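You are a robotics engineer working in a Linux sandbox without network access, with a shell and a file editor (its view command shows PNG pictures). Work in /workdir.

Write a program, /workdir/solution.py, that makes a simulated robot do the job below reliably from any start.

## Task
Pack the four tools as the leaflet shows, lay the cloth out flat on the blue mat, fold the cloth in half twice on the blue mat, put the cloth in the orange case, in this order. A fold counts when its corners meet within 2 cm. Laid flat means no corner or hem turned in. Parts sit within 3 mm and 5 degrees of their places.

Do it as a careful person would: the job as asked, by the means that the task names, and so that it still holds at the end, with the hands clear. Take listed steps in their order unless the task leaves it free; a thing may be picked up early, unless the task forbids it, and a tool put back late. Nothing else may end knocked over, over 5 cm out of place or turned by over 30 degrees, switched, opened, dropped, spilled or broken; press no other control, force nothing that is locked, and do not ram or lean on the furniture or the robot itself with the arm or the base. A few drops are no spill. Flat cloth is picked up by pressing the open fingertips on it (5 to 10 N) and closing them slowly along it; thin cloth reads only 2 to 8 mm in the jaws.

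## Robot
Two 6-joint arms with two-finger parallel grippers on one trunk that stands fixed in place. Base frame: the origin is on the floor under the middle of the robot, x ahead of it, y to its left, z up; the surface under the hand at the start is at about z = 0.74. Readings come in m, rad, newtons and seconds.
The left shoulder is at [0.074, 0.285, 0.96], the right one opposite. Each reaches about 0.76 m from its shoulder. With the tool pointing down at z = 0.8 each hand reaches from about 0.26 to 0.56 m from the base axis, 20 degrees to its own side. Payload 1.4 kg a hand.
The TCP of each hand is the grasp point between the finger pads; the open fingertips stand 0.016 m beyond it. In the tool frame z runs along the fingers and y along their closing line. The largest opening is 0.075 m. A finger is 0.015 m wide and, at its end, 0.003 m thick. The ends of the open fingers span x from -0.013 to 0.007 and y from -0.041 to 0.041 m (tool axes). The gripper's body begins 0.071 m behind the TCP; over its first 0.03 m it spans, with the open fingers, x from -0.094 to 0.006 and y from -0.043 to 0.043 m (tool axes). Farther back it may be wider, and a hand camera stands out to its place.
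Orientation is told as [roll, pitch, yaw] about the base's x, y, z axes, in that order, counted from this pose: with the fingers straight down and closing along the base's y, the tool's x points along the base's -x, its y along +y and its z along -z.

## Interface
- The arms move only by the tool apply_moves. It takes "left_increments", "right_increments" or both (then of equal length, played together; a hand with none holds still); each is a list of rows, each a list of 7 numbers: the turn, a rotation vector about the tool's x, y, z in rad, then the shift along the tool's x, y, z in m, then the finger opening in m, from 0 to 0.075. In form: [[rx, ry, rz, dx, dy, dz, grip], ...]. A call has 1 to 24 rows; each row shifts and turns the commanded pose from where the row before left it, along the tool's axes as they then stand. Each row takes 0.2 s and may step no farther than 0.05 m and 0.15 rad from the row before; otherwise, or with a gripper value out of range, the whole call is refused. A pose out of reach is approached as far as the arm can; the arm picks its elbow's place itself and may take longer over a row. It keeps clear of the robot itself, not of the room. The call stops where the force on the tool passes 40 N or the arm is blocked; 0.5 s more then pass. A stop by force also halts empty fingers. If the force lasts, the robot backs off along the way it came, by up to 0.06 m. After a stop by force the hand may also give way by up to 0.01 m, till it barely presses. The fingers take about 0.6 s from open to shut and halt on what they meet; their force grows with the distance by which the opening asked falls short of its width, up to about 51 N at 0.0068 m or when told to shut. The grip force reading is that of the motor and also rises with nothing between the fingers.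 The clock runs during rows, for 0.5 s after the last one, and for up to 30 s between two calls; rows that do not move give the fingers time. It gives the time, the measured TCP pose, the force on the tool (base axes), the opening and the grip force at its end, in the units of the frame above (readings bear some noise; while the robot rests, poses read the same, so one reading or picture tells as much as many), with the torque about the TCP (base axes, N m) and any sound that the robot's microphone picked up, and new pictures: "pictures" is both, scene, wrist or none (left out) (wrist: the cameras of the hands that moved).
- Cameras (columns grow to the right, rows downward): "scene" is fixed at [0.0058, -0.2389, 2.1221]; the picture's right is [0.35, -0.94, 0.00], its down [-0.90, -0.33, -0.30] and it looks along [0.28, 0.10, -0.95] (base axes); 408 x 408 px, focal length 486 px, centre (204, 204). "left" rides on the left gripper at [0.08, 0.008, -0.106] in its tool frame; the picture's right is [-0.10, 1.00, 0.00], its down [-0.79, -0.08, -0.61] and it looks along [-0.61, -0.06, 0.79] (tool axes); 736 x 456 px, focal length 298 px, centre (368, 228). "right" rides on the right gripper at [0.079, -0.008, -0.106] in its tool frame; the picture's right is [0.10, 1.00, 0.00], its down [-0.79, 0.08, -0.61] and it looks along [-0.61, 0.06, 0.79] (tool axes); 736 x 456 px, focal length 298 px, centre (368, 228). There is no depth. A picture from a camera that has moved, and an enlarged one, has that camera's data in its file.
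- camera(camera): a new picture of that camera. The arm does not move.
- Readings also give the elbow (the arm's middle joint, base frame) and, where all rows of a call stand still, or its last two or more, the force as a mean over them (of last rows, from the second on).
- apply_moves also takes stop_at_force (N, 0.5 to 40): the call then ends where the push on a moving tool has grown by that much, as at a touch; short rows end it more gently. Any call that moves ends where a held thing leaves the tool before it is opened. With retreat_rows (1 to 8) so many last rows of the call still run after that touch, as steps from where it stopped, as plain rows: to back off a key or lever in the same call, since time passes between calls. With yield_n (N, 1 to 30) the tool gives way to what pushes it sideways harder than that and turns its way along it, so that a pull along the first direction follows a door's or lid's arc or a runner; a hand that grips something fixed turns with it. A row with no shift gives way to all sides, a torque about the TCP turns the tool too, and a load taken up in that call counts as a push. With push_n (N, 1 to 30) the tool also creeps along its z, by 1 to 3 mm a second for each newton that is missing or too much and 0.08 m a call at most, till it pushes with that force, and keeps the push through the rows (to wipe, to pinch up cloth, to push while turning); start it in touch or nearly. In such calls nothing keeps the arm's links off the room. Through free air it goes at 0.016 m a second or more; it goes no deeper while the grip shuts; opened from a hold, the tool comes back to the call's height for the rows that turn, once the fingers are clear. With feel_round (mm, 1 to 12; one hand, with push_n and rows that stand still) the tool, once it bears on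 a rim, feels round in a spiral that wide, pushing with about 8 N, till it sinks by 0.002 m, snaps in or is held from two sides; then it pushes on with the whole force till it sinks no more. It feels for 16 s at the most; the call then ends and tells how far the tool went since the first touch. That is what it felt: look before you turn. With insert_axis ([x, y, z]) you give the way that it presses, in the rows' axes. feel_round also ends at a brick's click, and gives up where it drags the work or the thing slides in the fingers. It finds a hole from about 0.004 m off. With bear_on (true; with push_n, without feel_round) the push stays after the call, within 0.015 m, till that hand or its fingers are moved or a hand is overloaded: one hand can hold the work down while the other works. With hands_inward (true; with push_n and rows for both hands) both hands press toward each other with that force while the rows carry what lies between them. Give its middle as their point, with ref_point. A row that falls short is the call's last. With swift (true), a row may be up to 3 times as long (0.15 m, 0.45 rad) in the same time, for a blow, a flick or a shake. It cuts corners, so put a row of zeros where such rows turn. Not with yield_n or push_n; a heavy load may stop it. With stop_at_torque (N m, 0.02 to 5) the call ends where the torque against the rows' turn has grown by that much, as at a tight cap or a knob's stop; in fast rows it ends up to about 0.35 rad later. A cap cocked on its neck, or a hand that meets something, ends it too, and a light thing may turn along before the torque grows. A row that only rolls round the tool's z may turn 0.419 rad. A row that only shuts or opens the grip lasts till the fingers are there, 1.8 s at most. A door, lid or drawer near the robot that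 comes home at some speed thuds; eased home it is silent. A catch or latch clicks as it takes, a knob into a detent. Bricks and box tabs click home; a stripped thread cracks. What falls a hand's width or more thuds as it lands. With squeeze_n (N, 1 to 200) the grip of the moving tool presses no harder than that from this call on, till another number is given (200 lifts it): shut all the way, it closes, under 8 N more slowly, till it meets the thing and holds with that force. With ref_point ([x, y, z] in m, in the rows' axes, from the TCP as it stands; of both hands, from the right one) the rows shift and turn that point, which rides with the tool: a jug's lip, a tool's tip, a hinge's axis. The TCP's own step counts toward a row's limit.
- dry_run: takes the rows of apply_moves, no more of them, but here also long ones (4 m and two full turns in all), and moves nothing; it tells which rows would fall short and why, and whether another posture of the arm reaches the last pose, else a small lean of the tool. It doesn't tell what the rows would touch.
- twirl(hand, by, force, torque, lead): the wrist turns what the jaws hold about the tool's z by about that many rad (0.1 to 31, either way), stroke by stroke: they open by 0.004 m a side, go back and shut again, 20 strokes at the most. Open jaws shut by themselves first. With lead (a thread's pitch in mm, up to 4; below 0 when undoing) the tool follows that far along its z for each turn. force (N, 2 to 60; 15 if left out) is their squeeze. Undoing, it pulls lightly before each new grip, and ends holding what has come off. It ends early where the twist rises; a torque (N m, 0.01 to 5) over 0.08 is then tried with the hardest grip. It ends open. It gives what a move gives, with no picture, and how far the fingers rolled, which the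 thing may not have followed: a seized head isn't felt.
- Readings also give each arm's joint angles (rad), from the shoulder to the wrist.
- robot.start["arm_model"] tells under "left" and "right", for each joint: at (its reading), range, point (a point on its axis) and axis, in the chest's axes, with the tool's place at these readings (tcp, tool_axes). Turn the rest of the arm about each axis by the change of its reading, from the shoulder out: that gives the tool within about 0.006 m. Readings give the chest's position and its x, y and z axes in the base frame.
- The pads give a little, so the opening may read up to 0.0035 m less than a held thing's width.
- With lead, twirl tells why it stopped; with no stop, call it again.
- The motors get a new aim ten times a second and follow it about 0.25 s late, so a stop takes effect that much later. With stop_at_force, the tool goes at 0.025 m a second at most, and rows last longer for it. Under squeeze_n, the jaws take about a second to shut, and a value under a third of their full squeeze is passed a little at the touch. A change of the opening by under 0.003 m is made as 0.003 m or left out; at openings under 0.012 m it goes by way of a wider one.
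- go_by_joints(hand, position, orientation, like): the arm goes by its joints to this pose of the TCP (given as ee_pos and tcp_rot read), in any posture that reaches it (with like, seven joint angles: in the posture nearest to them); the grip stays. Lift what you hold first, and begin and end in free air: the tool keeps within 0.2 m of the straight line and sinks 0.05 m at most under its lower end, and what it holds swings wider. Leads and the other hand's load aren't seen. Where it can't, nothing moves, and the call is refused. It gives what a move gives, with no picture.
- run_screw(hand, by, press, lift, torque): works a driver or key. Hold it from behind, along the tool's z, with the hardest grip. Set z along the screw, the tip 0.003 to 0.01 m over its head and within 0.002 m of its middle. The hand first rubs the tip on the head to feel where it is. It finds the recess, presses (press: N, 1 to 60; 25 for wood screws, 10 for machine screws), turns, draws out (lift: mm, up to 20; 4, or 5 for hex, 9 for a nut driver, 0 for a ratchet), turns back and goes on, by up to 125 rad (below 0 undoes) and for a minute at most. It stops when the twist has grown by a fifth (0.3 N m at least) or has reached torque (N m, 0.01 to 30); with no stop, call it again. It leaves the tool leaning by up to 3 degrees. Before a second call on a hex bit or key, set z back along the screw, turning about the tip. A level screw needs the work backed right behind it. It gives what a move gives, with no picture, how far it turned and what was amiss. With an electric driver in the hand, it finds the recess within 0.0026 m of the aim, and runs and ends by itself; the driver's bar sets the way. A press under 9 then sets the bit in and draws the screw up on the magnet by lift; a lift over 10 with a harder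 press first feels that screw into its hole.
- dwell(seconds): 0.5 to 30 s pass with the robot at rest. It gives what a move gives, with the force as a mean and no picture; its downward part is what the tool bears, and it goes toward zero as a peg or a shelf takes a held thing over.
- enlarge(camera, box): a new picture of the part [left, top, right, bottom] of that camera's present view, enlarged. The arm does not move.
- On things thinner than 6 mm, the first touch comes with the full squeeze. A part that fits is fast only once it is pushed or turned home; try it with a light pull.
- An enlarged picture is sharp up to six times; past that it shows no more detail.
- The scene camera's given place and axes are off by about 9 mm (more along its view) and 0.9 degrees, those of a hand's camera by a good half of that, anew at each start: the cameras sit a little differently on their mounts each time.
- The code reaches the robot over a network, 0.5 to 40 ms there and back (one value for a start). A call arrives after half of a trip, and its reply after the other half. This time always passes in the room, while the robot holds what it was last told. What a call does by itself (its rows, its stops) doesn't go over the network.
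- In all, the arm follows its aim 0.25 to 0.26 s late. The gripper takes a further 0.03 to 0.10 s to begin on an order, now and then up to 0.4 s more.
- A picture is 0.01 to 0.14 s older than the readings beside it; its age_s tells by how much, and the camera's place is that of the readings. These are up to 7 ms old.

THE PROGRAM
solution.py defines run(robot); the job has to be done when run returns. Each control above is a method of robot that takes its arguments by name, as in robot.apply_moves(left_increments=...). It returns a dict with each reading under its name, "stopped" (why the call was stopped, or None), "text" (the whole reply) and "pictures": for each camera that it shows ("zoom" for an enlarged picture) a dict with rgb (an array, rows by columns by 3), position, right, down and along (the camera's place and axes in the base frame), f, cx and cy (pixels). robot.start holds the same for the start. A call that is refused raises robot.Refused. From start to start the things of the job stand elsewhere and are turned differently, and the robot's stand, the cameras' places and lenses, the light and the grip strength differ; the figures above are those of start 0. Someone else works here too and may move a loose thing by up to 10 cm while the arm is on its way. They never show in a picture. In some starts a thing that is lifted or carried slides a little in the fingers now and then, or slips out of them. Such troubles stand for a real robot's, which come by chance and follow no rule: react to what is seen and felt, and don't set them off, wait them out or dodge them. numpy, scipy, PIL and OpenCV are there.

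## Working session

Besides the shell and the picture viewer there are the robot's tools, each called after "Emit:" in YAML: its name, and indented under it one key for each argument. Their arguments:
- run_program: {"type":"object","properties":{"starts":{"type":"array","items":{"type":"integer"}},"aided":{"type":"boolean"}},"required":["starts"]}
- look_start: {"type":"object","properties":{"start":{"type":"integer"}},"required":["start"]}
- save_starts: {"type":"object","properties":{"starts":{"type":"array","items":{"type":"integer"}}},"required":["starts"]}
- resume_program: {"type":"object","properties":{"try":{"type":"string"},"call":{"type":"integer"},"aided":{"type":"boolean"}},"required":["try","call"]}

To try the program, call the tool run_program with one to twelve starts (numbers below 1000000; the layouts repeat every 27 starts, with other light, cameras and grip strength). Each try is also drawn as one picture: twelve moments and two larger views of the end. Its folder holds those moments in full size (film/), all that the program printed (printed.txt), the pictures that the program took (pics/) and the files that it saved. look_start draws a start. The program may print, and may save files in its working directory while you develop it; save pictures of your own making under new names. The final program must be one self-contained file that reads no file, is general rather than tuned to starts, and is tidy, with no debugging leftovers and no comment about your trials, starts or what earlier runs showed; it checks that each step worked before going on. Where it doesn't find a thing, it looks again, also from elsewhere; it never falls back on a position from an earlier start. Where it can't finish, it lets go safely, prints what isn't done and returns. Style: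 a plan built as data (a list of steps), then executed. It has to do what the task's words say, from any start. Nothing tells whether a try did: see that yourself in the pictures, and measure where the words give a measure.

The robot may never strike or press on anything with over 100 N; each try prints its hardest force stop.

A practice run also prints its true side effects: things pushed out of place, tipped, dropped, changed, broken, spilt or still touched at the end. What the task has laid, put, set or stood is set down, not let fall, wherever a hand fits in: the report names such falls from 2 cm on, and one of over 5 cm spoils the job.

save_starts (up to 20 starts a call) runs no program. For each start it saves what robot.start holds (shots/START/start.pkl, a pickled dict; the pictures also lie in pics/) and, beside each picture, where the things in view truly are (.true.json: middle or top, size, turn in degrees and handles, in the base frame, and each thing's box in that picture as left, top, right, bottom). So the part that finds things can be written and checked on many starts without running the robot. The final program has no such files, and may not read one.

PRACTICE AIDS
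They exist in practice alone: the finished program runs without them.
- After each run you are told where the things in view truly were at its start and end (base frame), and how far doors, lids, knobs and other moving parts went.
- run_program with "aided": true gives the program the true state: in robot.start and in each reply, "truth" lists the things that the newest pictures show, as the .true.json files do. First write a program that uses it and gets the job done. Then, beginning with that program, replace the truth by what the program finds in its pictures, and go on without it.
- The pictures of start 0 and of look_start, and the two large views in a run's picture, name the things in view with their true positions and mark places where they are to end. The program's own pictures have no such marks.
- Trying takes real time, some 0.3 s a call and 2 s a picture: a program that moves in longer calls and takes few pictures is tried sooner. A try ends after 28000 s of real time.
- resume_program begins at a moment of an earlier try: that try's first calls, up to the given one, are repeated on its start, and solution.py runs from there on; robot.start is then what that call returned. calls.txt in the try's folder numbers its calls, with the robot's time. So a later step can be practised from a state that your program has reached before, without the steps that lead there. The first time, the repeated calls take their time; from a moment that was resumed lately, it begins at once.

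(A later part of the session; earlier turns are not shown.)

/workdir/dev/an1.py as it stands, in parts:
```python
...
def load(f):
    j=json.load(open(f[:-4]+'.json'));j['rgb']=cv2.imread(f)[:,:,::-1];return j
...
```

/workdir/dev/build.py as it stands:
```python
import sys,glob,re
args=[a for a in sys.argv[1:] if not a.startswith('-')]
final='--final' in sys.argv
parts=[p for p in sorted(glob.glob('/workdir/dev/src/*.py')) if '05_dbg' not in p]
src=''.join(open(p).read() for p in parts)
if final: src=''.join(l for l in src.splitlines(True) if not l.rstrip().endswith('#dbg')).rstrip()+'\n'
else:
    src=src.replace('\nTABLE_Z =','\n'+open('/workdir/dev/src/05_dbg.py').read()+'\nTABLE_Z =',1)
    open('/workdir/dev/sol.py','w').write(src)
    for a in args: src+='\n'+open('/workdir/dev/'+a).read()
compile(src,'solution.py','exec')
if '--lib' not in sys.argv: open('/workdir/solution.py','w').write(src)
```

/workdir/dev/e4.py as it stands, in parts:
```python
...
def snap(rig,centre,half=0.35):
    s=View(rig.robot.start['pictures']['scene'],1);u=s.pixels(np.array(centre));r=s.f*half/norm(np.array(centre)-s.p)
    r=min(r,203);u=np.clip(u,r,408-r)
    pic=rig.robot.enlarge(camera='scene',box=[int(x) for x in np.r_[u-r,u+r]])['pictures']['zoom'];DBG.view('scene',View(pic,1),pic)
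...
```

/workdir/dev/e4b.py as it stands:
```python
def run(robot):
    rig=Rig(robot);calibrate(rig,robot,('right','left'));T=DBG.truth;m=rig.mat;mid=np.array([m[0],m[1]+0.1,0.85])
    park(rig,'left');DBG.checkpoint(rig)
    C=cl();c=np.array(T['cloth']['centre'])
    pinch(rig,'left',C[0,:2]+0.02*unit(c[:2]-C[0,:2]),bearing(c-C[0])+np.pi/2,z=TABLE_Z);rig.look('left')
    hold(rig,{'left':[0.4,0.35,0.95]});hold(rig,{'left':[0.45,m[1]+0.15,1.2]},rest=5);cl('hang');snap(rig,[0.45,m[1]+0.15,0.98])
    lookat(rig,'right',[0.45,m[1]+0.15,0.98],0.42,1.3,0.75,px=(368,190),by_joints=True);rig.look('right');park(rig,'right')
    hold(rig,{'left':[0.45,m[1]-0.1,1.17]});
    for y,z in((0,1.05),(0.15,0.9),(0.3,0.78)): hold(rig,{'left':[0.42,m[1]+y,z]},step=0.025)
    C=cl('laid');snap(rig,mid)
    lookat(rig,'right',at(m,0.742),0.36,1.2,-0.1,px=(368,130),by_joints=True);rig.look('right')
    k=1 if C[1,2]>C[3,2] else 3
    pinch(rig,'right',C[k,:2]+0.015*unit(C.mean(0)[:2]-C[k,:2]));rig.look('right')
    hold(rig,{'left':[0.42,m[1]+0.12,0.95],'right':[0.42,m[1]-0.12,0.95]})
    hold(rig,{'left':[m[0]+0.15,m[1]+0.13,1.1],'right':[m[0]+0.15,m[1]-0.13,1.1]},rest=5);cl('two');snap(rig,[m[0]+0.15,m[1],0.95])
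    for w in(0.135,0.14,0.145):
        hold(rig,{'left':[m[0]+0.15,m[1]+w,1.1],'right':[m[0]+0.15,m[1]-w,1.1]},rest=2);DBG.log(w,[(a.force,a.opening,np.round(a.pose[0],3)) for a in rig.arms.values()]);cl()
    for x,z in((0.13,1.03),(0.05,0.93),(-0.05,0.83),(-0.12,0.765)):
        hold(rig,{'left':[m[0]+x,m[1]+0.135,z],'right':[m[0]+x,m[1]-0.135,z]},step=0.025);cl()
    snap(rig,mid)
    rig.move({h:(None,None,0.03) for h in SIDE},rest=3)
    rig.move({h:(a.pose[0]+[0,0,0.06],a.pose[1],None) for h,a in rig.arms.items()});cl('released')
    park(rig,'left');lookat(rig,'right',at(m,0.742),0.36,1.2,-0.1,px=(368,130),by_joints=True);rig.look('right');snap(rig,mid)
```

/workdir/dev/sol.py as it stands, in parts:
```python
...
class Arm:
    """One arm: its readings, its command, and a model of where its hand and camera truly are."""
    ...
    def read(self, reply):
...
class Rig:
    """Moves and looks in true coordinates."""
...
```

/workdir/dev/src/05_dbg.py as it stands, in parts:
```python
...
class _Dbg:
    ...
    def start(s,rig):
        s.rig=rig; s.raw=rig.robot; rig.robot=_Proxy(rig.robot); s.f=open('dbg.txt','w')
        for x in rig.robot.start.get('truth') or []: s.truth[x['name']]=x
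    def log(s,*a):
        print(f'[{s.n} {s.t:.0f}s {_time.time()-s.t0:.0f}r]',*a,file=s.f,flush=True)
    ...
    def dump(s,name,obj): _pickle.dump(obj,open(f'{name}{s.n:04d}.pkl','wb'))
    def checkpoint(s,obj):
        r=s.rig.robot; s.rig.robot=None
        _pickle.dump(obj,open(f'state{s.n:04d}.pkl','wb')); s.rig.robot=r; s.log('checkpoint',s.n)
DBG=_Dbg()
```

```bash
cd /workdir/dev; python3 - <<'E'
s=open('src/05_dbg.py').read()
i=s.index('    def checkpoint');j=s.index('DBG=_Dbg()')
s=s[:i]+'''    def checkpoint(s,**extra):
        st=dict(arms={h:vars(a) for h,a in s.rig.arms.items()},rig={k:v for k,v in vars(s.rig).items() if k not in('robot','arms','reply')},n=s.n,extra=extra,truth=s.truth,scene=s.scene)
        _pickle.dump(st,open(f'state{s.n:04d}.pkl','wb')); s.log('checkpoint',s.n,*extra)
    def resume(s,robot,path):
        st=_pickle.load(open(path,'rb'));rig=Rig.__new__(Rig);vars(rig).update(st['rig']);rig.robot=robot;rig.reply=robot.start;rig.arms={}
        for h,d in st['arms'].items(): rig.arms[h]=Arm.__new__(Arm);vars(rig.arms[h]).update(d)
        s.truth=st['truth'];s.n=st['n'];s.scene=st['scene'];s.start(rig)
        return rig,st['extra']
'''+s[j:]
s=s.replace("s.rig=rig; s.raw=rig.robot;","s.rig=rig; s.raw=rig.robot; s.scene=getattr(s,'scene',None) or rig.robot.start['pictures']['scene'];")
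open('src/05_dbg.py','w').write(s)
E
sed -i 's/DBG.checkpoint(rig)/DBG.checkpoint()/' e4b.py; sed -i "s/rig.robot.start\['pictures'\]\['scene'\]/DBG.scene/" e4.py; python3 build.py e3.py e4.py e4b.py
```

```text
(no output)
```

Emit:
run_program:
  starts: [16,9]
  aided: true

```text
start 16: the program crashed; ended at 71 s after 47 calls; force stops 0; side effects: screen cloth is still touched; picture: runs/009_start16/film.png
truly, at the start (base frame, m): screen spray middle [0.737, -0.293, 0.793], turned 53.0 degrees; module puller middle [0.635, -0.436, 0.772], turned -113.0 degrees; dusting brush middle [0.446, -0.508, 0.785], turned 60.0 degrees; pocket torch middle [0.631, -0.22, 0.782], turned 152.0 degrees; cloth middle [0.391, 0.344, 0.758], its own corners [[0.288, 0.414, 0.746], [0.319, 0.346, 0.742], [0.405, 0.233, 0.744], [0.478, 0.361, 0.78]], 26% lying open; blue mat top [0.41, 0.01, 0.742], turned -90.0 degrees; orange case top [0.338, -0.325, 0.744], turned -90.0 degrees; service case middle [0.375, -0.325, 0.758], turned -90.0 degrees; brush holder middle [0.57, -0.295, 0.749], turned -90.0 degrees
truly, at the end (base frame, m): screen spray middle [0.737, -0.293, 0.793], turned 53.0 degrees; module puller middle [0.635, -0.436, 0.772], turned -113.0 degrees; dusting brush middle [0.446, -0.508, 0.785], turned 60.0 degrees; pocket torch middle [0.631, -0.22, 0.782], turned 152.0 degrees; cloth middle [0.482, 0.23, 0.763], its own corners [[0.403, 0.305, 0.772], [0.433, 0.243, 0.755], [0.543, 0.06, 0.769], [0.495, 0.128, 0.778]], 22% lying open; blue mat top [0.41, 0.01, 0.742], turned -90.0 degrees; orange case top [0.338, -0.325, 0.744], turned -90.0 degrees; service case middle [0.375, -0.325, 0.758], turned -90.0 degrees; scrap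 tray middle [0.43, 0.595, 0.755], turned -90.0 degrees; brush holder middle [0.57, -0.295, 0.749], turned -90.0 degrees
Traceback (most recent call last):
  File "solution.py", line 656, in run
    lookat(rig,'right',at(m,0.742),0.36,1.2,-0.1,px=(368,130),by_joints=True);rig.look('right')
    ~~~~~~^^^^^^^^^^^^^^^^^^^^^^^^^^^^^^^^^^^^^^^^^^^^^^^^^^^^^^^^^^^^^^^^^^^
  File "solution.py", line 617, in lookat
    rig.go(h,np.array(target)-dist*ray-R@lp,R,rest=1,**k)
    ~~~~~~^^^^^^^^^^^^^^^^^^^^^^^^^^^^^^^^^^^^^^^^^^^^^^^
  File "solution.py", line 565, in go
    return self.move({hand: (p, R, grip)}, **options)
           ~~~~~~~~~^^^^^^^^^^^^^^^^^^^^^^^^^^^^^^^^^
  File "solution.py", line 551, in move
    curves = {hand: self.curve(hand, p, R, by_joints) for hand, (p, R, _) in goals.items()}
                    ~~~~~~~~~~^^^^^^^^^^^^^^^^^^^^^^^
  File "solution.py", line 536, in curve
    raise Trouble("a pose is out of the %s arm's reach" % hand)
<run_path>.Trouble: a pose is out of the right arm's reach

start 9: the program crashed; ended at 72 s after 46 calls; force stops 0; side effects: screen cloth is still touched; picture: runs/009_start9/film.png
truly, at the start (base frame, m): screen spray middle [0.583, -0.278, 0.793], turned 96.0 degrees; module puller middle [0.432, -0.398, 0.772], turned -124.0 degrees; dusting brush middle [0.714, -0.212, 0.785], turned -136.0 degrees; pocket torch middle [0.6, -0.183, 0.782], turned 84.0 degrees; cloth middle [0.366, 0.474, 0.759], its own corners [[0.238, 0.457, 0.745], [0.308, 0.434, 0.741], [0.449, 0.408, 0.741], [0.386, 0.531, 0.763]], 28% lying open; blue mat top [0.36, 0.11, 0.742], turned -90.0 degrees; orange case top [0.288, -0.225, 0.744], turned -90.0 degrees; service case middle [0.325, -0.225, 0.758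], turned -90.0 degrees; brush holder middle [0.52, -0.195, 0.749], turned -90.0 degrees; case leaflet middle [0.701, 0.152, 0.873], turned -91.0 degrees
truly, at the end (base frame, m): screen spray middle [0.583, -0.278, 0.793], turned 96.0 degrees; module puller middle [0.432, -0.398, 0.772], turned -124.0 degrees; dusting brush middle [0.714, -0.212, 0.785], turned -136.0 degrees; pocket torch middle [0.6, -0.183, 0.782], turned 84.0 degrees; cloth middle [0.488, 0.337, 0.761], its own corners [[0.409, 0.394, 0.748], [0.446, 0.342, 0.741], [0.572, 0.176, 0.758], [0.477, 0.292, 0.788]], 23% lying open; blue mat top [0.36, 0.11, 0.742], turned -90.0 degrees; orange case top [0.288, -0.225, 0.744], turned -90.0 degrees; scrap tray middle [0.38, 0.695, 0.755], turned -90.0 degrees; service case middle [0.325, -0.225, 0.758], turned -90.0 degrees; case leaflet middle [0.701, 0.152, 0.873], turned -91.0 degrees; brush holder middle [0.52, -0.195, 0.749], turned -90.0 degrees
Traceback (most recent call last):
  File "solution.py", line 656, in run
    lookat(rig,'right',at(m,0.742),0.36,1.2,-0.1,px=(368,130),by_joints=True);rig.look('right')
    ~~~~~~^^^^^^^^^^^^^^^^^^^^^^^^^^^^^^^^^^^^^^^^^^^^^^^^^^^^^^^^^^^^^^^^^^^
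  File "solution.py", line 617, in lookat
    rig.go(h,np.array(target)-dist*ray-R@lp,R,rest=1,**k)
    ~~~~~~^^^^^^^^^^^^^^^^^^^^^^^^^^^^^^^^^^^^^^^^^^^^^^^
  File "solution.py", line 565, in go
    return self.move({hand: (p, R, grip)}, **options)
           ~~~~~~~~~^^^^^^^^^^^^^^^^^^^^^^^^^^^^^^^^^
  File "solution.py", line 551, in move
    curves = {hand: self.curve(hand, p, R, by_joints) for hand, (p, R, _) in goals.items()}
                    ~~~~~~~~~~^^^^^^^^^^^^^^^^^^^^^^^
  File "solution.py", line 536, in curve
    raise Trouble("a pose is out of the %s arm's reach" % hand)
<run_path>.Trouble: a pose is out of the right arm's reach
```

```bash
cd /workdir; for d in runs/009*; do echo $d; grep -v -e register -e settle $d/dbg.txt | tail -n +3| cut -c1-230; done
```

```text
runs/009_start16
[29 41s 58r] checkpoint 29
[29 41s 58r]  cloth [[0.288, 0.414, 0.746], [0.319, 0.346, 0.742], [0.405, 0.233, 0.744], [0.478, 0.361, 0.78]] 0.26 0.8 [0.2   0.075 0.142 0.152]
[33 47s 71r] pressed [-0.5  0.4  1.4] [-0.26 -0.31  4.61]
[34 50s 84r] !! STOP stopped in row 6 (left hand): the held thing left the tool; the commanded pose is now the measured one
[34 50s 84r] shut [6.1 8.9 2. ] [0.12 0.22 7.4 ] 0.008 0.3
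[35 52s 89r] lifted 0.002 [0.304 0.401 0.803]
[35 52s 89r]  cloth [[0.289, 0.409, 0.794], [0.298, 0.333, 0.76], [0.403, 0.235, 0.743], [0.48, 0.358, 0.776]] 0.25 0.844 [0.199 0.084 0.145 0.149]
[38 57s 112r] hang cloth [[0.443, 0.166, 1.182], [0.431, 0.132, 1.181], [0.518, 0.12, 0.989], [0.489, 0.146, 1.017]] 0.1 1.267 [0.172 0.036 0.211 0.048]
[46 71s 166r] laid cloth [[0.403, 0.305, 0.772], [0.434, 0.243, 0.756], [0.543, 0.06, 0.769], [0.494, 0.128, 0.779]] 0.22 0.811 [0.199 0.071 0.213 0.084]
runs/009_start9
[29 40s 55r] checkpoint 29
[29 40s 55r]  cloth [[0.238, 0.457, 0.745], [0.308, 0.434, 0.741], [0.449, 0.408, 0.741], [0.386, 0.531, 0.763]] 0.28 0.803 [0.166 0.074 0.143 0.14 ]
[32 44s 65r] pressed [1.2 0.7 1. ] [-0.06 -0.44  4.58]
[33 52s 110r] shut [0.8 8.9 0.8] [-0.11  0.74  7.87] 0.0025 11.4
[34 53s 118r] lifted 0.0023 [0.255 0.451 0.795]
[34 53s 118r]  cloth [[0.241, 0.448, 0.77], [0.28, 0.417, 0.757], [0.449, 0.408, 0.741], [0.391, 0.533, 0.75]] 0.28 0.831 [0.174 0.051 0.17  0.138]
[37 58s 146r] hang cloth [[0.458, 0.268, 1.174], [0.447, 0.261, 1.158], [0.539, 0.24, 1.01], [0.458, 0.288, 1.035]] 0.11 1.269 [0.14  0.021 0.176 0.097]
[45 72s 197r] laid cloth [[0.409, 0.394, 0.747], [0.446, 0.342, 0.741], [0.572, 0.175, 0.757], [0.476, 0.29, 0.79]] 0.23 0.808 [0.131 0.064 0.21  0.153]
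```

```bash
cd /workdir; ls; ls dev dev/src runs; wc -l dev/src/*.py dev/*.py
```

```text
dev
pics
runs
shots
solution.py
start0
dev:
an1.py
an2.py
an3.py
build.py
e1.py
e2.py
e3.py
e3b.py
e4.py
e4b.py
kin0.py
lib0.py
lib1.py
m1.png
m2.png
mont.py
poses.pkl
sol.py
src
t1.py
tools.py
views.py

dev/src:
05_dbg.py
10_geometry.py
20_vision.py
30_arm.py
40_rig.py

runs:
002_start1
004_start16
005_start16
006_start16
006_start21
006_start3
007_start23
008_start16
008_start2
008_start9
009_start16
009_start9
   40 dev/src/05_dbg.py
  162 dev/src/10_geometry.py
  181 dev/src/20_vision.py
  102 dev/src/30_arm.py
  112 dev/src/40_rig.py
   75 dev/an1.py
   39 dev/an2.py
   34 dev/an3.py
   12 dev/build.py
   18 dev/e1.py
   20 dev/e2.py
   21 dev/e3.py
   29 dev/e3b.py
   23 dev/e4.py
   23 dev/e4b.py
   27 dev/kin0.py
   63 dev/lib0.py
   88 dev/lib1.py
    8 dev/mont.py
  598 dev/sol.py
    9 dev/t1.py
   20 dev/tools.py
   43 dev/views.py
 1747 total
```

```bash
cd /workdir/dev; cat src/10_geometry.py src/20_vision.py
```

```text
"""Pack the service case, spread the cloth, fold it twice and put it in the case."""
import cv2
import numpy as np
from scipy import ndimage, optimize
from scipy.spatial import cKDTree
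from scipy.spatial.transform import Rotation

TABLE_Z = 0.740
MAT_Z = 0.742
MAT_HALF = np.array([0.200, 0.205])
OPEN = 0.075
TIP = 0.016
UP = np.array([0.0, 0.0, 1.0])
SIDE = {"left": 1, "right": -1}
OTHER = {"left": "right", "right": "left"}


class Trouble(Exception):
    """A step did not have the wanted result."""


# ---------------------------------------------------------------- geometry

DOWN = np.diag([-1.0, 1.0, -1.0])


def rot_x(a):
    c, s = np.cos(a), np.sin(a)
    return np.array([[1, 0, 0], [0, c, -s], [0, s, c]])


def rot_y(a):
    c, s = np.cos(a), np.sin(a)
    return np.array([[c, 0, s], [0, 1, 0], [-s, 0, c]])


def rot_z(a):
    c, s = np.cos(a), np.sin(a)
    return np.array([[c, -s, 0], [s, c, 0], [0, 0, 1]])


def exp_rot(v):
    return cv2.Rodrigues(np.array(v, float))[0]


def log_rot(R):
    return Rotation.from_matrix(R).as_rotvec()


def aim(heading=0.0, tilt=0.0, spin=0.0, bank=0.0):
    """Tool axes with the fingers tilted from the vertical toward a heading."""
    return rot_z(heading) @ rot_y(-tilt) @ rot_x(bank) @ rot_z(spin) @ DOWN


def norm(v):
    return np.linalg.norm(v, axis=-1)


def unit(v):
    v = np.asarray(v, float)
    return v / (norm(v)[..., None] + 1e-12)


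def at(xy, z):
    """The point or points xy at the height z."""
    xy = np.asarray(xy, float)[..., :2]
    return np.concatenate([xy, np.broadcast_to(np.asarray(z, float)[..., None], xy.shape[:-1] + (1,))], -1)


def bearing(v):
    return np.arctan2(v[1], v[0])


def along(angle):
    return np.array([np.cos(angle), np.sin(angle)])


def left_of(v):
    return np.stack([-v[..., 1], v[..., 0]], -1)


def wrap(angle, period=2 * np.pi):
    return (angle + period / 2) % period - period / 2


def place(pose, points):
    """Points of a thing that stands at pose = (x, y, yaw), in the base frame."""
    points = np.asarray(points, float)
    n = points.shape[-1]
    return points @ rot_z(pose[2])[:n, :n].T + np.array([pose[0], pose[1], 0.0])[:n]


def rectangle(half):
    return np.array([[-1, -1], [1, -1], [1, 1], [-1, 1]]) * np.asarray(half)


# -------------------------------------------------------------- kinematics

JOINT_LOW = np.array([-2.583, -1.536, 0.035, -1.536, 0.035, -2.059])
JOINT_HIGH = np.array([3.019, 2.059, 3.054, 1.536, 3.107, 2.059])
UPPER_ARM, FOREARM, WRIST = 0.264, np.array([0.245, 0.0, 0.06]), 0.074
WRIST_TO_TCP = np.array([0.044, 0.0, 0.1663])


def shoulder(hand):
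    return np.array([0.06, 0.3 * SIDE[hand], 0.96])


def forward(hand, q):
    """TCP position, tool axes, and a point on and the direction of each joint's axis."""
    s = SIDE[hand]
    R = rot_z(-s * q[0])
    points, axes = [shoulder(hand)], [-s * UP]
    for link, turn in (([0.02, 0, 0], q[1]), ([0, 0, UPPER_ARM], q[2] - np.pi / 2), (FOREARM, q[3] - np.pi / 2)):
        points.append(points[-1] + R @ link)
        axes.append(R[:, 1])
        R = R @ rot_y(turn)
    points += [points[-1] - WRIST * R[:, 2]] * 2
    axes.append(s * R[:, 0])
    R = R @ rot_x(s * (q[4] - np.pi / 2))
    axes.append(s * R[:, 2])
    R = R @ rot_z(s * q[5]) @ DOWN
    return points[-1] + R @ WRIST_TO_TCP, R, np.array(points), np.array(axes)


def inverse(hand, p, R):
    """Elbow-up joint angles for a tool pose, or None if it is too far."""
    s = SIDE[hand]
    w = p - R @ WRIST_TO_TCP - shoulder(hand)
    heading = bearing(w)
    M = rot_z(-heading) @ R @ DOWN
    pitch = np.arctan2(M[0, 2], M[2, 2])
    x = np.hypot(w[0], w[1]) - 0.02 + WRIST * np.sin(pitch)
    z = w[2] + WRIST * np.cos(pitch)
    fore = norm(FOREARM)
    c = (x * x + z * z - UPPER_ARM ** 2 - fore ** 2) / (2 * UPPER_ARM * fore)
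    if abs(c) >= 1:
        return None
    bend = np.arccos(c)
    lift = np.arctan2(x, z) - np.arctan2(fore * np.sin(bend), UPPER_ARM + fore * c)
    elbow = bend + np.arctan2(FOREARM[2], FOREARM[0])
    return np.array([-s * heading, lift, elbow, pitch + np.pi - lift - elbow,
                     np.pi / 2 - s * np.arcsin(np.clip(M[1, 2], -1, 1)), s * np.arctan2(M[1, 0], M[1, 1])])


def joint_room(q):
    """How far a posture is from the nearest joint limit and from the stretched elbow."""
    if q is None:
        return -1.0
    return min((q - JOINT_LOW).min(), (JOINT_HIGH - q).min(), q[2] - 0.40)


def gravity_torque(hand, q):
    p, R, points, axes = forward(hand, q)
    centres = np.array([points[0], points[1:3].mean(0), points[2:4].mean(0), points[4],
                        points[4] + 0.03 * R[:, 2], p + R @ [-0.035, 0, -0.1]])
    weights = -9.81 * np.array([0, 1.2, 1.0, 0.45, 0.4, 0.7])
    total = np.cumsum(weights[::-1])[::-1]
    lever = np.cumsum((centres * weights[:, None])[::-1], 0)[::-1] - points * total[:, None]
    return lever[:, 1] * axes[:, 0] - lever[:, 0] * axes[:, 1]


# ---------------------------------------------------------------- pictures

class View:
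    """A picture with the best known pose of its camera."""

    def __init__(self, picture, gain=None):
        rgb = picture["rgb"].astype(np.float32)
        self.gain = white_balance(rgb) if gain is None else gain
        self.rgb = cv2.GaussianBlur(rgb * self.gain, (0, 0), 0.7)
        self.size = np.array(rgb.shape[1::-1])
        self.f = float(picture["f"])
        self.centre = np.array([picture["cx"], picture["cy"]], float) - 0.5
        self.p = np.array(picture["position"], float)
        self.R = Rotation.from_matrix(np.array([picture[k] for k in ("right", "down", "along")]).T).as_matrix()
        self.blocked = np.zeros(rgb.shape[:2], bool)

    def pixels(self, points):
        x = (np.asarray(points) - self.p) @ self.R
        return self.f * x[..., :2] / np.maximum(x[..., 2:], 1e-3) + self.centre

    def sight(self, pixels):
        """Lines of sight in the camera's axes, with a depth of one."""
        return at((np.asarray(pixels, float) - self.centre) / self.f, 1.0)

    def on_level(self, pixels, z):
        rays = self.sight(pixels) @ self.R.T
        return self.p + rays * ((z - self.p[2]) / np.minimum(rays[..., 2], -1e-3))[..., None]

    def sample(self, image, pixels, outside=0.0):
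        where = [pixels[..., 1], pixels[..., 0]]
        if image.ndim == 3:
            return np.stack([self.sample(image[..., k], pixels, outside) for k in range(image.shape[2])], -1)
        return ndimage.map_coordinates(image.view(np.uint8) if image.dtype == bool else image, where,
                                       output=np.float32, order=1, cval=outside)

    def free(self, pixels):
        return self.sample(self.blocked, pixels, 1.0) < 0.01

    def shift(self, twist):
        self.p = self.p + twist[:3]
        self.R = exp_rot(twist[3:]) @ self.R


def white_balance(rgb):
    """Channel gains that make the table and the walls a neutral grey."""
    px = rgb[::4, ::4].reshape(-1, 3)
    px = px[(px.min(1) > 60) & (px.max(1) < 245)]
    gain = np.ones(3, np.float32)
    for spread in (0.3, 0.15):
        scaled = px * gain
        grey = px[np.ptp(scaled, axis=1) < spread * scaled.max(1)]
        if len(grey) > 50:
            gain = 1 / np.median(grey / grey.mean(1, keepdims=True), 0)
    return gain.astype(np.float32)


def contrast(a, b):
    return (a - b) / (a + b + 10)


def is_mat(rgb):
    r, g, b = np.moveaxis(rgb, -1, 0)
    return (contrast(b, r) > 0.22) & (contrast(g, r) > 0.09) & (b > 40)


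def is_table(rgb):
    return (rgb.min(-1) > 62) & (np.ptp(rgb, axis=-1) < 0.22 * rgb.max(-1))


def is_cloth(rgb):
    r, g, b = np.moveaxis(rgb, -1, 0)
    return (contrast(g, b) > 0.2) & (g > 0.72 * r) & (g < 1.15 * r)


def is_orange(rgb):
    r, g, b = np.moveaxis(rgb, -1, 0)
    return (contrast(r, b) > 0.25) & (g < 0.7 * r) & (g - b > 0.14 * (r - b))


def patches(mask, least):
    """The connected patches of a mask with at least so many pixels, largest first."""
    count, labels, stats, _ = cv2.connectedComponentsWithStats(mask.astype(np.uint8))
    order = sorted(range(1, count), key=lambda i: -stats[i, 4])
    return [labels == i for i in order if stats[i, 4] >= least]


def outline(mask, step=1):
    """Outer boundary pixels of a mask and their outward normals."""
    contours, _ = cv2.findContours(mask.astype(np.uint8), cv2.RETR_EXTERNAL, cv2.CHAIN_APPROX_NONE)
    if not contours:
        return np.zeros((0, 2)), np.zeros((0, 2))
    points = np.vstack([c[::step, 0] for c in contours])
    soft = cv2.GaussianBlur(mask.astype(np.float32), (0, 0), 2.5)
    slope = np.dstack([cv2.Sobel(soft, cv2.CV_32F, 1, 0), cv2.Sobel(soft, cv2.CV_32F, 0, 1)])
    return points.astype(float), -unit(slope[points[:, 1], points[:, 0]])


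def steepest(profiles, offsets):
    """Where along each profile its values fall fastest, and by how much they fall there."""
    fall = profiles[:, :-1] - profiles[:, 1:]
    middles = (offsets[:-1] + offsets[1:]) / 2
    near = np.abs(middles - middles[fall.argmax(1)][:, None]) <= 4 * (offsets[1] - offsets[0])
    weights = np.maximum(fall - 0.3 * fall.max(1, keepdims=True), 0) * near
    return weights @ middles / (weights.sum(1) + 1e-9), (fall * near).sum(1)


def mat_border(view):
    """Pixels where the mat meets the bare table, and their outward normals."""
    mask = sum(patches(is_mat(view.rgb) & ~view.blocked, 600), np.zeros(view.blocked.shape, int))
    points, normals = outline(mask, 3)
    offsets = np.arange(-5, 5.1, 0.5)
    line = points[:, None] + offsets[:, None] * normals[:, None]
    colours = view.sample(view.rgb, line)
    good = is_table(colours[:, -3:].mean(1)) & view.free(line).all(1)
    shift, _ = steepest(colours[..., 2] - colours[..., 0], offsets)
    return (points + shift[:, None] * normals)[good], normals[good]


def border_on_table(view, border):
    points, normals = border
    spots = view.on_level(points, MAT_Z)[:, :2]
    ahead = view.on_level(points + left_of(normals), MAT_Z)[:, :2]
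    return spots, left_of(unit(ahead - spots))


def find_mat(views):
    """The mat's rough pose (x, y, yaw), or None if too little of its border is in view."""
    spots, normals = map(np.vstack, zip(*[border_on_table(v, mat_border(v)) for v in views]))
    near = norm(spots) < 1.0
    spots, normals = spots[near], normals[near]
    if len(spots) < 40:
        return None
    yaw = np.angle(np.exp(4j * np.arctan2(normals[:, 1], normals[:, 0])).sum()) / 4
    middle = []
    for axis, half in zip((along(yaw), left_of(along(yaw))), MAT_HALF):
        facing = normals @ axis
        votes = (spots @ axis - np.sign(facing) * half)[np.abs(facing) > 0.97]
        if len(votes) < 15:
            return None
        support = (np.abs(votes - votes[:, None]) < 0.02).sum(1)
        middle.append(np.median(votes[np.abs(votes - votes[support.argmax()]) < 0.05]))
    return np.r_[place((0, 0, yaw), middle), yaw]


def line_misfit(view, sights, starts, ends):
    """Distances (px) of lines of sight from projected edges, and their slopes by the camera's twist."""
    plane = np.cross(starts - view.p, ends - view.p)
    scale = view.f / norm((plane @ view.R)[:, :2])
    rays = sights @ view.R.T
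    slopes = np.hstack([np.cross(rays, ends - starts), np.cross(rays, plane)])
    return (plane * rays).sum(1) * scale, slopes * scale[:, None]


def register(view, mat, spread):
    """Move a view's camera till the mat's border fits; spread is the covariance of its pose before.

    Returns the information matrix and the gradient that the border gives, or None.
    """
    border = mat_border(view)
    if len(border[0]) < 25:
        return None
    corners = at(place(mat, rectangle(MAT_HALF)), MAT_Z)
    outward = -left_of(unit(np.roll(corners, -1, 0) - corners)[:, :2])
    sights = view.sight(border[0])
    prior, moved, before = np.linalg.inv(spread), np.zeros(6), (view.p, view.R)
    first = 3 * view.f * np.sqrt(np.trace(spread[3:, 3:]))
    for scale in np.r_[np.geomspace(max(first / 2, 2), 1, 8), 1, 1]:
        spots, normals = border_on_table(view, border)
        side = (normals @ outward.T).argmax(1)
        misfit, slopes = line_misfit(view, sights, corners[side], corners[(side + 1) % 4])
        weights = ((normals * outward[side]).sum(1) > 0.9) / (1 + (misfit / scale) ** 2) ** 2 / (1.5 * scale) ** 2
        information, gradient = slopes.T @ (slopes * weights[:, None]), slopes.T @ (weights * misfit)
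        step = -np.linalg.solve(information + prior, gradient + prior @ moved)
        view.shift(step)
        moved += step
    if (np.abs(misfit) < 1).sum() < max(25, 0.4 * len(misfit)) or moved @ prior @ moved > 60:
        view.p, view.R = before
        return None
    return information, gradient + information @ step
```

```bash
cd /workdir/dev; cat src/30_arm.py src/40_rig.py src/05_dbg.py; cat src/00*.py
```

```text
# ------------------------------------------------------------- calibration

OFFSET, SAG, BASE_SHIFT, BASE_TURN, MOUNT_SHIFT, MOUNT_TURN = (
    slice(0, 6), slice(6, 12), slice(12, 15), slice(15, 18), slice(18, 21), slice(21, 24))
MODEL_MEAN = np.r_[np.zeros(6), np.radians([0, 0.05, 0.1, 0.22, 0.3, 0]), 0, 0, 0, 0, -0.017, 0, np.zeros(6)]
MODEL_SPREAD = np.r_[np.radians([1, 1, 1, 2.5, 2.5, 3]), np.radians([0.01, 0.05, 0.15, 0.2, 0.4, 0.05]),
                     0.025, 0.025, 0.008, 0.006, 0.006, 0.04, [0.006] * 3, [0.008] * 3]
VIEW_SPREAD = np.diag(np.r_[[0.0006] * 3, [0.002] * 3] ** 2)
PLAY_BY_TRAVEL = np.radians([-0.12, 0, 0, 0, -0.04, -0.05])
PLAY_BY_WEIGHT = np.radians([0, 0, 0, 0.12, 0.09, 0.1])


class Arm:
    """One arm: its readings, its command, and a model of where its hand and camera truly are."""

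    def __init__(self, hand, start):
        self.hand = hand
        self.model = MODEL_MEAN.copy()
        self.spread = np.diag(MODEL_SPREAD ** 2)
        self.sightings = []
        self.tip_sights = None
        self.travel = np.zeros(6)
        self.q = None
        self.read(start)
        self.command = self.reading
        self.grip = min(self.opening, OPEN)
        camera = View(start["pictures"][hand])
        self.gain = camera.gain
        p, R = self.reading
        self.mount = R.T @ (camera.p - p), R.T @ camera.R

    def read(self, reply):
        hand = self.hand
        self.reading = (np.array(reply[hand + "_ee_pos"], float),
                        Rotation.from_euler("xyz", reply[hand + "_tcp_rot"]).as_matrix() @ DOWN)
        q = inverse(hand, *self.reading)
        if joint_room(q) < -0.05:
            q = np.delete(reply[hand + "_joint angles"], 2)
        if self.q is not None:
            self.travel = np.clip(self.travel + (q - self.q) / 0.003, -1, 1)
        self.q = q
        self.opening = reply[hand + "_opening"]
        self.force = np.array(reply.get(hand + "_mean force", reply[hand + "_contact_force"]), float)

    def slack(self, q, travel):
        torque = gravity_torque(self.hand, q)
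        return (self.model[OFFSET] + self.model[SAG] * torque + PLAY_BY_TRAVEL * travel
                + PLAY_BY_WEIGHT * np.tanh(torque / 0.05))

    def true_pose(self, q, travel=0):
        p, R, points, axes = forward(self.hand, q + self.slack(q, travel))
        turn, base = exp_rot(self.model[BASE_TURN]), shoulder(self.hand)
        shift = base + self.model[BASE_SHIFT] - turn @ base
        return turn @ p + shift, turn @ R, points @ turn.T + shift, axes @ turn.T

    @property
    def pose(self):
        return self.true_pose(self.q, self.travel)[:2]

    def joints_for(self, p, R):
        """The joint readings at which the hand truly has this pose, or None."""
        turn, base = exp_rot(self.model[BASE_TURN]), shoulder(self.hand)
        q = inverse(self.hand, base + turn.T @ (p - base - self.model[BASE_SHIFT]), turn.T @ R)
        return None if q is None else q - self.slack(q - self.model[OFFSET], 0)

    def lens(self):
        """The camera's place and axes in the tool frame."""
        return self.mount[0] + self.model[MOUNT_SHIFT], exp_rot(self.model[MOUNT_TURN]) @ self.mount[1]

    def camera(self, q, travel):
        """The camera's true pose and the slopes of that pose by the model's values."""
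        p, R, points, axes = self.true_pose(q, travel)
        lens_p, lens_R = self.lens()
        eye = p + R @ lens_p
        slopes = np.zeros((6, len(self.model)))
        slopes[:, OFFSET] = np.hstack([np.cross(axes, eye - points), axes]).T
        slopes[:, SAG] = slopes[:, OFFSET] * gravity_torque(self.hand, q)
        slopes[:3, BASE_SHIFT] = np.eye(3)
        slopes[:, BASE_TURN] = np.hstack([np.cross(np.eye(3), eye - points[0]), np.eye(3)]).T
        slopes[:3, MOUNT_SHIFT] = slopes[3:, MOUNT_TURN] = R
        return eye, R @ lens_R, slopes

    def learn(self, view, evidence):
        """Take in a view that was registered on the mat."""
        information, gradient = evidence
        soften = np.linalg.inv(np.eye(6) + information @ VIEW_SPREAD)
        self.sightings.append((self.q, self.travel, view.p, view.R, soften @ information, soften @ gradient))
        self.refit()

    def refit(self):
        for _ in range(3):
            normal = np.diag(MODEL_SPREAD ** -2.0)
            pull = normal @ (self.model - MODEL_MEAN)
            for q, travel, seen_p, seen_R, information, gradient in self.sightings:
                p, R, slopes = self.camera(q, travel)
                gap = np.r_[p - seen_p, log_rot(R @ seen_R.T)]
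                normal += slopes.T @ information @ slopes
                pull += slopes.T @ (information @ gap + gradient)
            self.spread = np.linalg.inv(normal)
            self.model = self.model - self.spread @ pull


# ------------------------------------------------------------------ motion

class Rig:
    """Moves and looks in true coordinates."""

    def __init__(self, robot):
        self.robot = robot
        self.arms = {hand: Arm(hand, robot.start) for hand in SIDE}
        self.mat = None
        self.reply = robot.start
        DBG.start(self)  #dbg

    def send(self, rows, **options):
        """Play rows for one or both hands; tell whether all of them ran."""
        count = len(next(iter(rows.values())))
        for first in range(0, count, 24):
            chunk = {hand + "_increments": rows[hand][first:first + 24] for hand in rows}
            self.reply = self.robot.apply_moves(pictures="none", **chunk, **options)
            for arm in self.arms.values():
                arm.read(self.reply)
            if self.reply["stopped"] or any("out of reach" in key for key in self.reply):
                return False
        return True

    def follow(self, tracks, rest=0, **options):
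        """Follow lists of (reading position, reading axes, opening), one list a hand."""
        rows = {}
        for hand, track in tracks.items():
            arm = self.arms[hand]
            rows[hand] = []
            for p, R, grip in track + track[-1:] * rest:
                last_p, last_R = arm.command
                rows[hand].append([*map(float, log_rot(last_R.T @ R)), *map(float, last_R.T @ (p - last_p)),
                                   float(np.clip(grip, 0, OPEN))])
                arm.command, arm.grip = (p, R), grip
        complete = self.send(rows, **options)
        if not complete or "push_n" in options:
            for hand in tracks:
                self.arms[hand].command = self.arms[hand].reading
        return complete

    def curve(self, hand, p, R, by_joints):
        """The way from the present command to a true pose, as a function on [0, 1]."""
        arm = self.arms[hand]
        start_p, start_R = arm.command
        if p is None:
            return lambda u: (start_p, start_R)
        q = arm.joints_for(np.asarray(p, float), R)
        if joint_room(q) < 0:
            raise Trouble("a pose is out of the %s arm's reach" % hand)
        end_p, end_R = forward(hand, q)[:2]
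        turn = log_rot(start_R.T @ end_R)

        def straight(u):
            return start_p + u * (end_p - start_p), start_R @ exp_rot(u * turn)

        if not by_joints and all(joint_room(inverse(hand, *straight(u))) > 0 for u in np.linspace(0.1, 0.9, 9)):
            return straight
        start_q = inverse(hand, start_p, start_R)
        start_q = arm.q if start_q is None else start_q
        return lambda u: forward(hand, start_q + u * (q - start_q))[:2]

    def move(self, goals, step=0.04, turn=0.14, rows=1, by_joints=False, **options):
        """Take hands to true poses; goals maps a hand to (position, axes, opening), None keeping a value."""
        curves = {hand: self.curve(hand, p, R, by_joints) for hand, (p, R, _) in goals.items()}
        for curve in curves.values():
            poses = [curve(u) for u in np.linspace(0, 1, 11)]
            for (p, R), (next_p, next_R) in zip(poses, poses[1:]):
                rows = max(rows, 10 * norm(next_p - p) / step, 10 * norm(log_rot(R.T @ next_R)) / turn)
        shares = np.linspace(0, 1, int(np.ceil(rows)) + 1)[1:]
        tracks = {}
        for hand, (_, _, grip) in goals.items():
            before = self.arms[hand].grip
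            grip = before if grip is None else grip
            tracks[hand] = [(*curves[hand](u), before + u * (grip - before)) for u in shares]
        return self.follow(tracks, **options)

    def go(self, hand, p=None, R=None, grip=None, **options):
        return self.move({hand: (p, R, grip)}, **options)

    def settle(self, hand, p, R, within=0.0008, tries=4):
        """Correct the command till the hand truly rests at a pose."""
        arm = self.arms[hand]
        for _ in range(tries):
            now_p, now_R = arm.pose
            turn = log_rot(R @ now_R.T)
            DBG.log("settle", hand, np.round((p - now_p) * 1000, 1), np.round(np.degrees(turn), 1))  #dbg
            if norm(p - now_p) < within and norm(turn) < 0.015:
                break
            command_p, command_R = arm.command
            share = min(0.9, 0.03 / (norm(p - now_p) + 1e-9), 0.1 / (norm(turn) + 1e-9))
            self.follow({hand: [(command_p + share * (p - now_p), exp_rot(share * turn) @ command_R, arm.grip)]})

    def look(self, hand, box=None, learn=True):
        """A picture from a hand's camera, placed by the arm's model and, where it shows, by the mat."""
        arm = self.arms[hand]
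        if box is None:
            picture = self.robot.camera(camera=hand)["pictures"][hand]
        else:
            picture = self.robot.enlarge(camera=hand, box=[int(round(b)) for b in box])["pictures"]["zoom"]
        view = View(picture, arm.gain)
        view.p, view.R, slopes = arm.camera(arm.q, arm.travel)
        if learn and box is None and self.mat is not None:
            before = view.p, view.R  #dbg
            evidence = register(view, self.mat, slopes @ arm.spread @ slopes.T + 2 * VIEW_SPREAD)
            DBG.log("register", hand, evidence is not None, np.round((view.p - before[0]) * 1000, 1), np.round(np.degrees(log_rot(view.R @ before[1].T)), 2))  #dbg
            if evidence:
                arm.learn(view, evidence)
        DBG.view(hand, view, picture)  #dbg
        return view


import pickle as _pickle, time as _time, json as _json
class _Proxy:
    def __init__(s,r): s._r=r; s.start=r.start; s.Refused=r.Refused
    def __getattr__(s,n):
        f=getattr(s._r,n)
        def g(**k):
            t=_time.time(); r=f(**k); DBG.n+=1; DBG.real+=_time.time()-t
            if r.get('truth'):
                for x in r['truth']: DBG.truth[x['name']]=x
            if 'time_s' in r: DBG.t=r['time_s']
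            odd=[f'{a}: {r[a]}' for a in r if 'out of reach' in a or 'sound' in a or 'heard' in a]
            if r.get('stopped'): odd.append('STOP '+r['stopped'])
            if odd and n!='dry_run': DBG.log('!!',*odd)
            return r
        return g
class _Dbg:
    n=0;t=0;real=0;truth={};k=0;t0=_time.time()
    def start(s,rig):
        s.rig=rig; s.raw=rig.robot; s.scene=getattr(s,'scene',None) or rig.robot.start['pictures']['scene']; rig.robot=_Proxy(rig.robot); s.f=open('dbg.txt','w')
        for x in rig.robot.start.get('truth') or []: s.truth[x['name']]=x
    def log(s,*a):
        print(f'[{s.n} {s.t:.0f}s {_time.time()-s.t0:.0f}r]',*a,file=s.f,flush=True)
    def view(s,hand,v,pic):
        a=s.rig.arms.get(hand)
        d=dict(hand=hand,n=s.n,p=v.p,R=v.R,f=v.f,centre=v.centre,gain=v.gain,mat=s.rig.mat,truth=dict(s.truth))
        if a: d.update(pose=a.pose,lens=a.lens(),opening=a.opening,q=a.q,model=a.model,poses={h:(b.pose,b.opening) for h,b in s.rig.arms.items()})
        _pickle.dump(d,open(f'v{s.n:04d}.pkl','wb')); v.n=s.n
    def image(s,name,im):
        cv2.imwrite(f'd{s.n:04d}_{name}.jpg',np.clip(im,0,255).astype(np.uint8)[...,::-1] if im.ndim==3 else np.clip(im,0,255).astype(np.uint8),[cv2.IMWRITE_JPEG_QUALITY,90])
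    def dump(s,name,obj): _pickle.dump(obj,open(f'{name}{s.n:04d}.pkl','wb'))
    def checkpoint(s,**extra):
        st=dict(arms={h:vars(a) for h,a in s.rig.arms.items()},rig={k:v for k,v in vars(s.rig).items() if k not in('robot','arms','reply')},n=s.n,extra=extra,truth=s.truth,scene=s.scene)
        _pickle.dump(st,open(f'state{s.n:04d}.pkl','wb')); s.log('checkpoint',s.n,*extra)
    def resume(s,robot,path):
        st=_pickle.load(open(path,'rb'));rig=Rig.__new__(Rig);vars(rig).update(st['rig']);rig.robot=robot;rig.reply=robot.start;rig.arms={}
        for h,d in st['arms'].items(): rig.arms[h]=Arm.__new__(Arm);vars(rig.arms[h]).update(d)
        s.truth=st['truth'];s.n=st['n'];s.scene=st['scene'];s.start(rig)
        return rig,st['extra']
DBG=_Dbg()
cat: 'src/00*.py': No such file or directory
```

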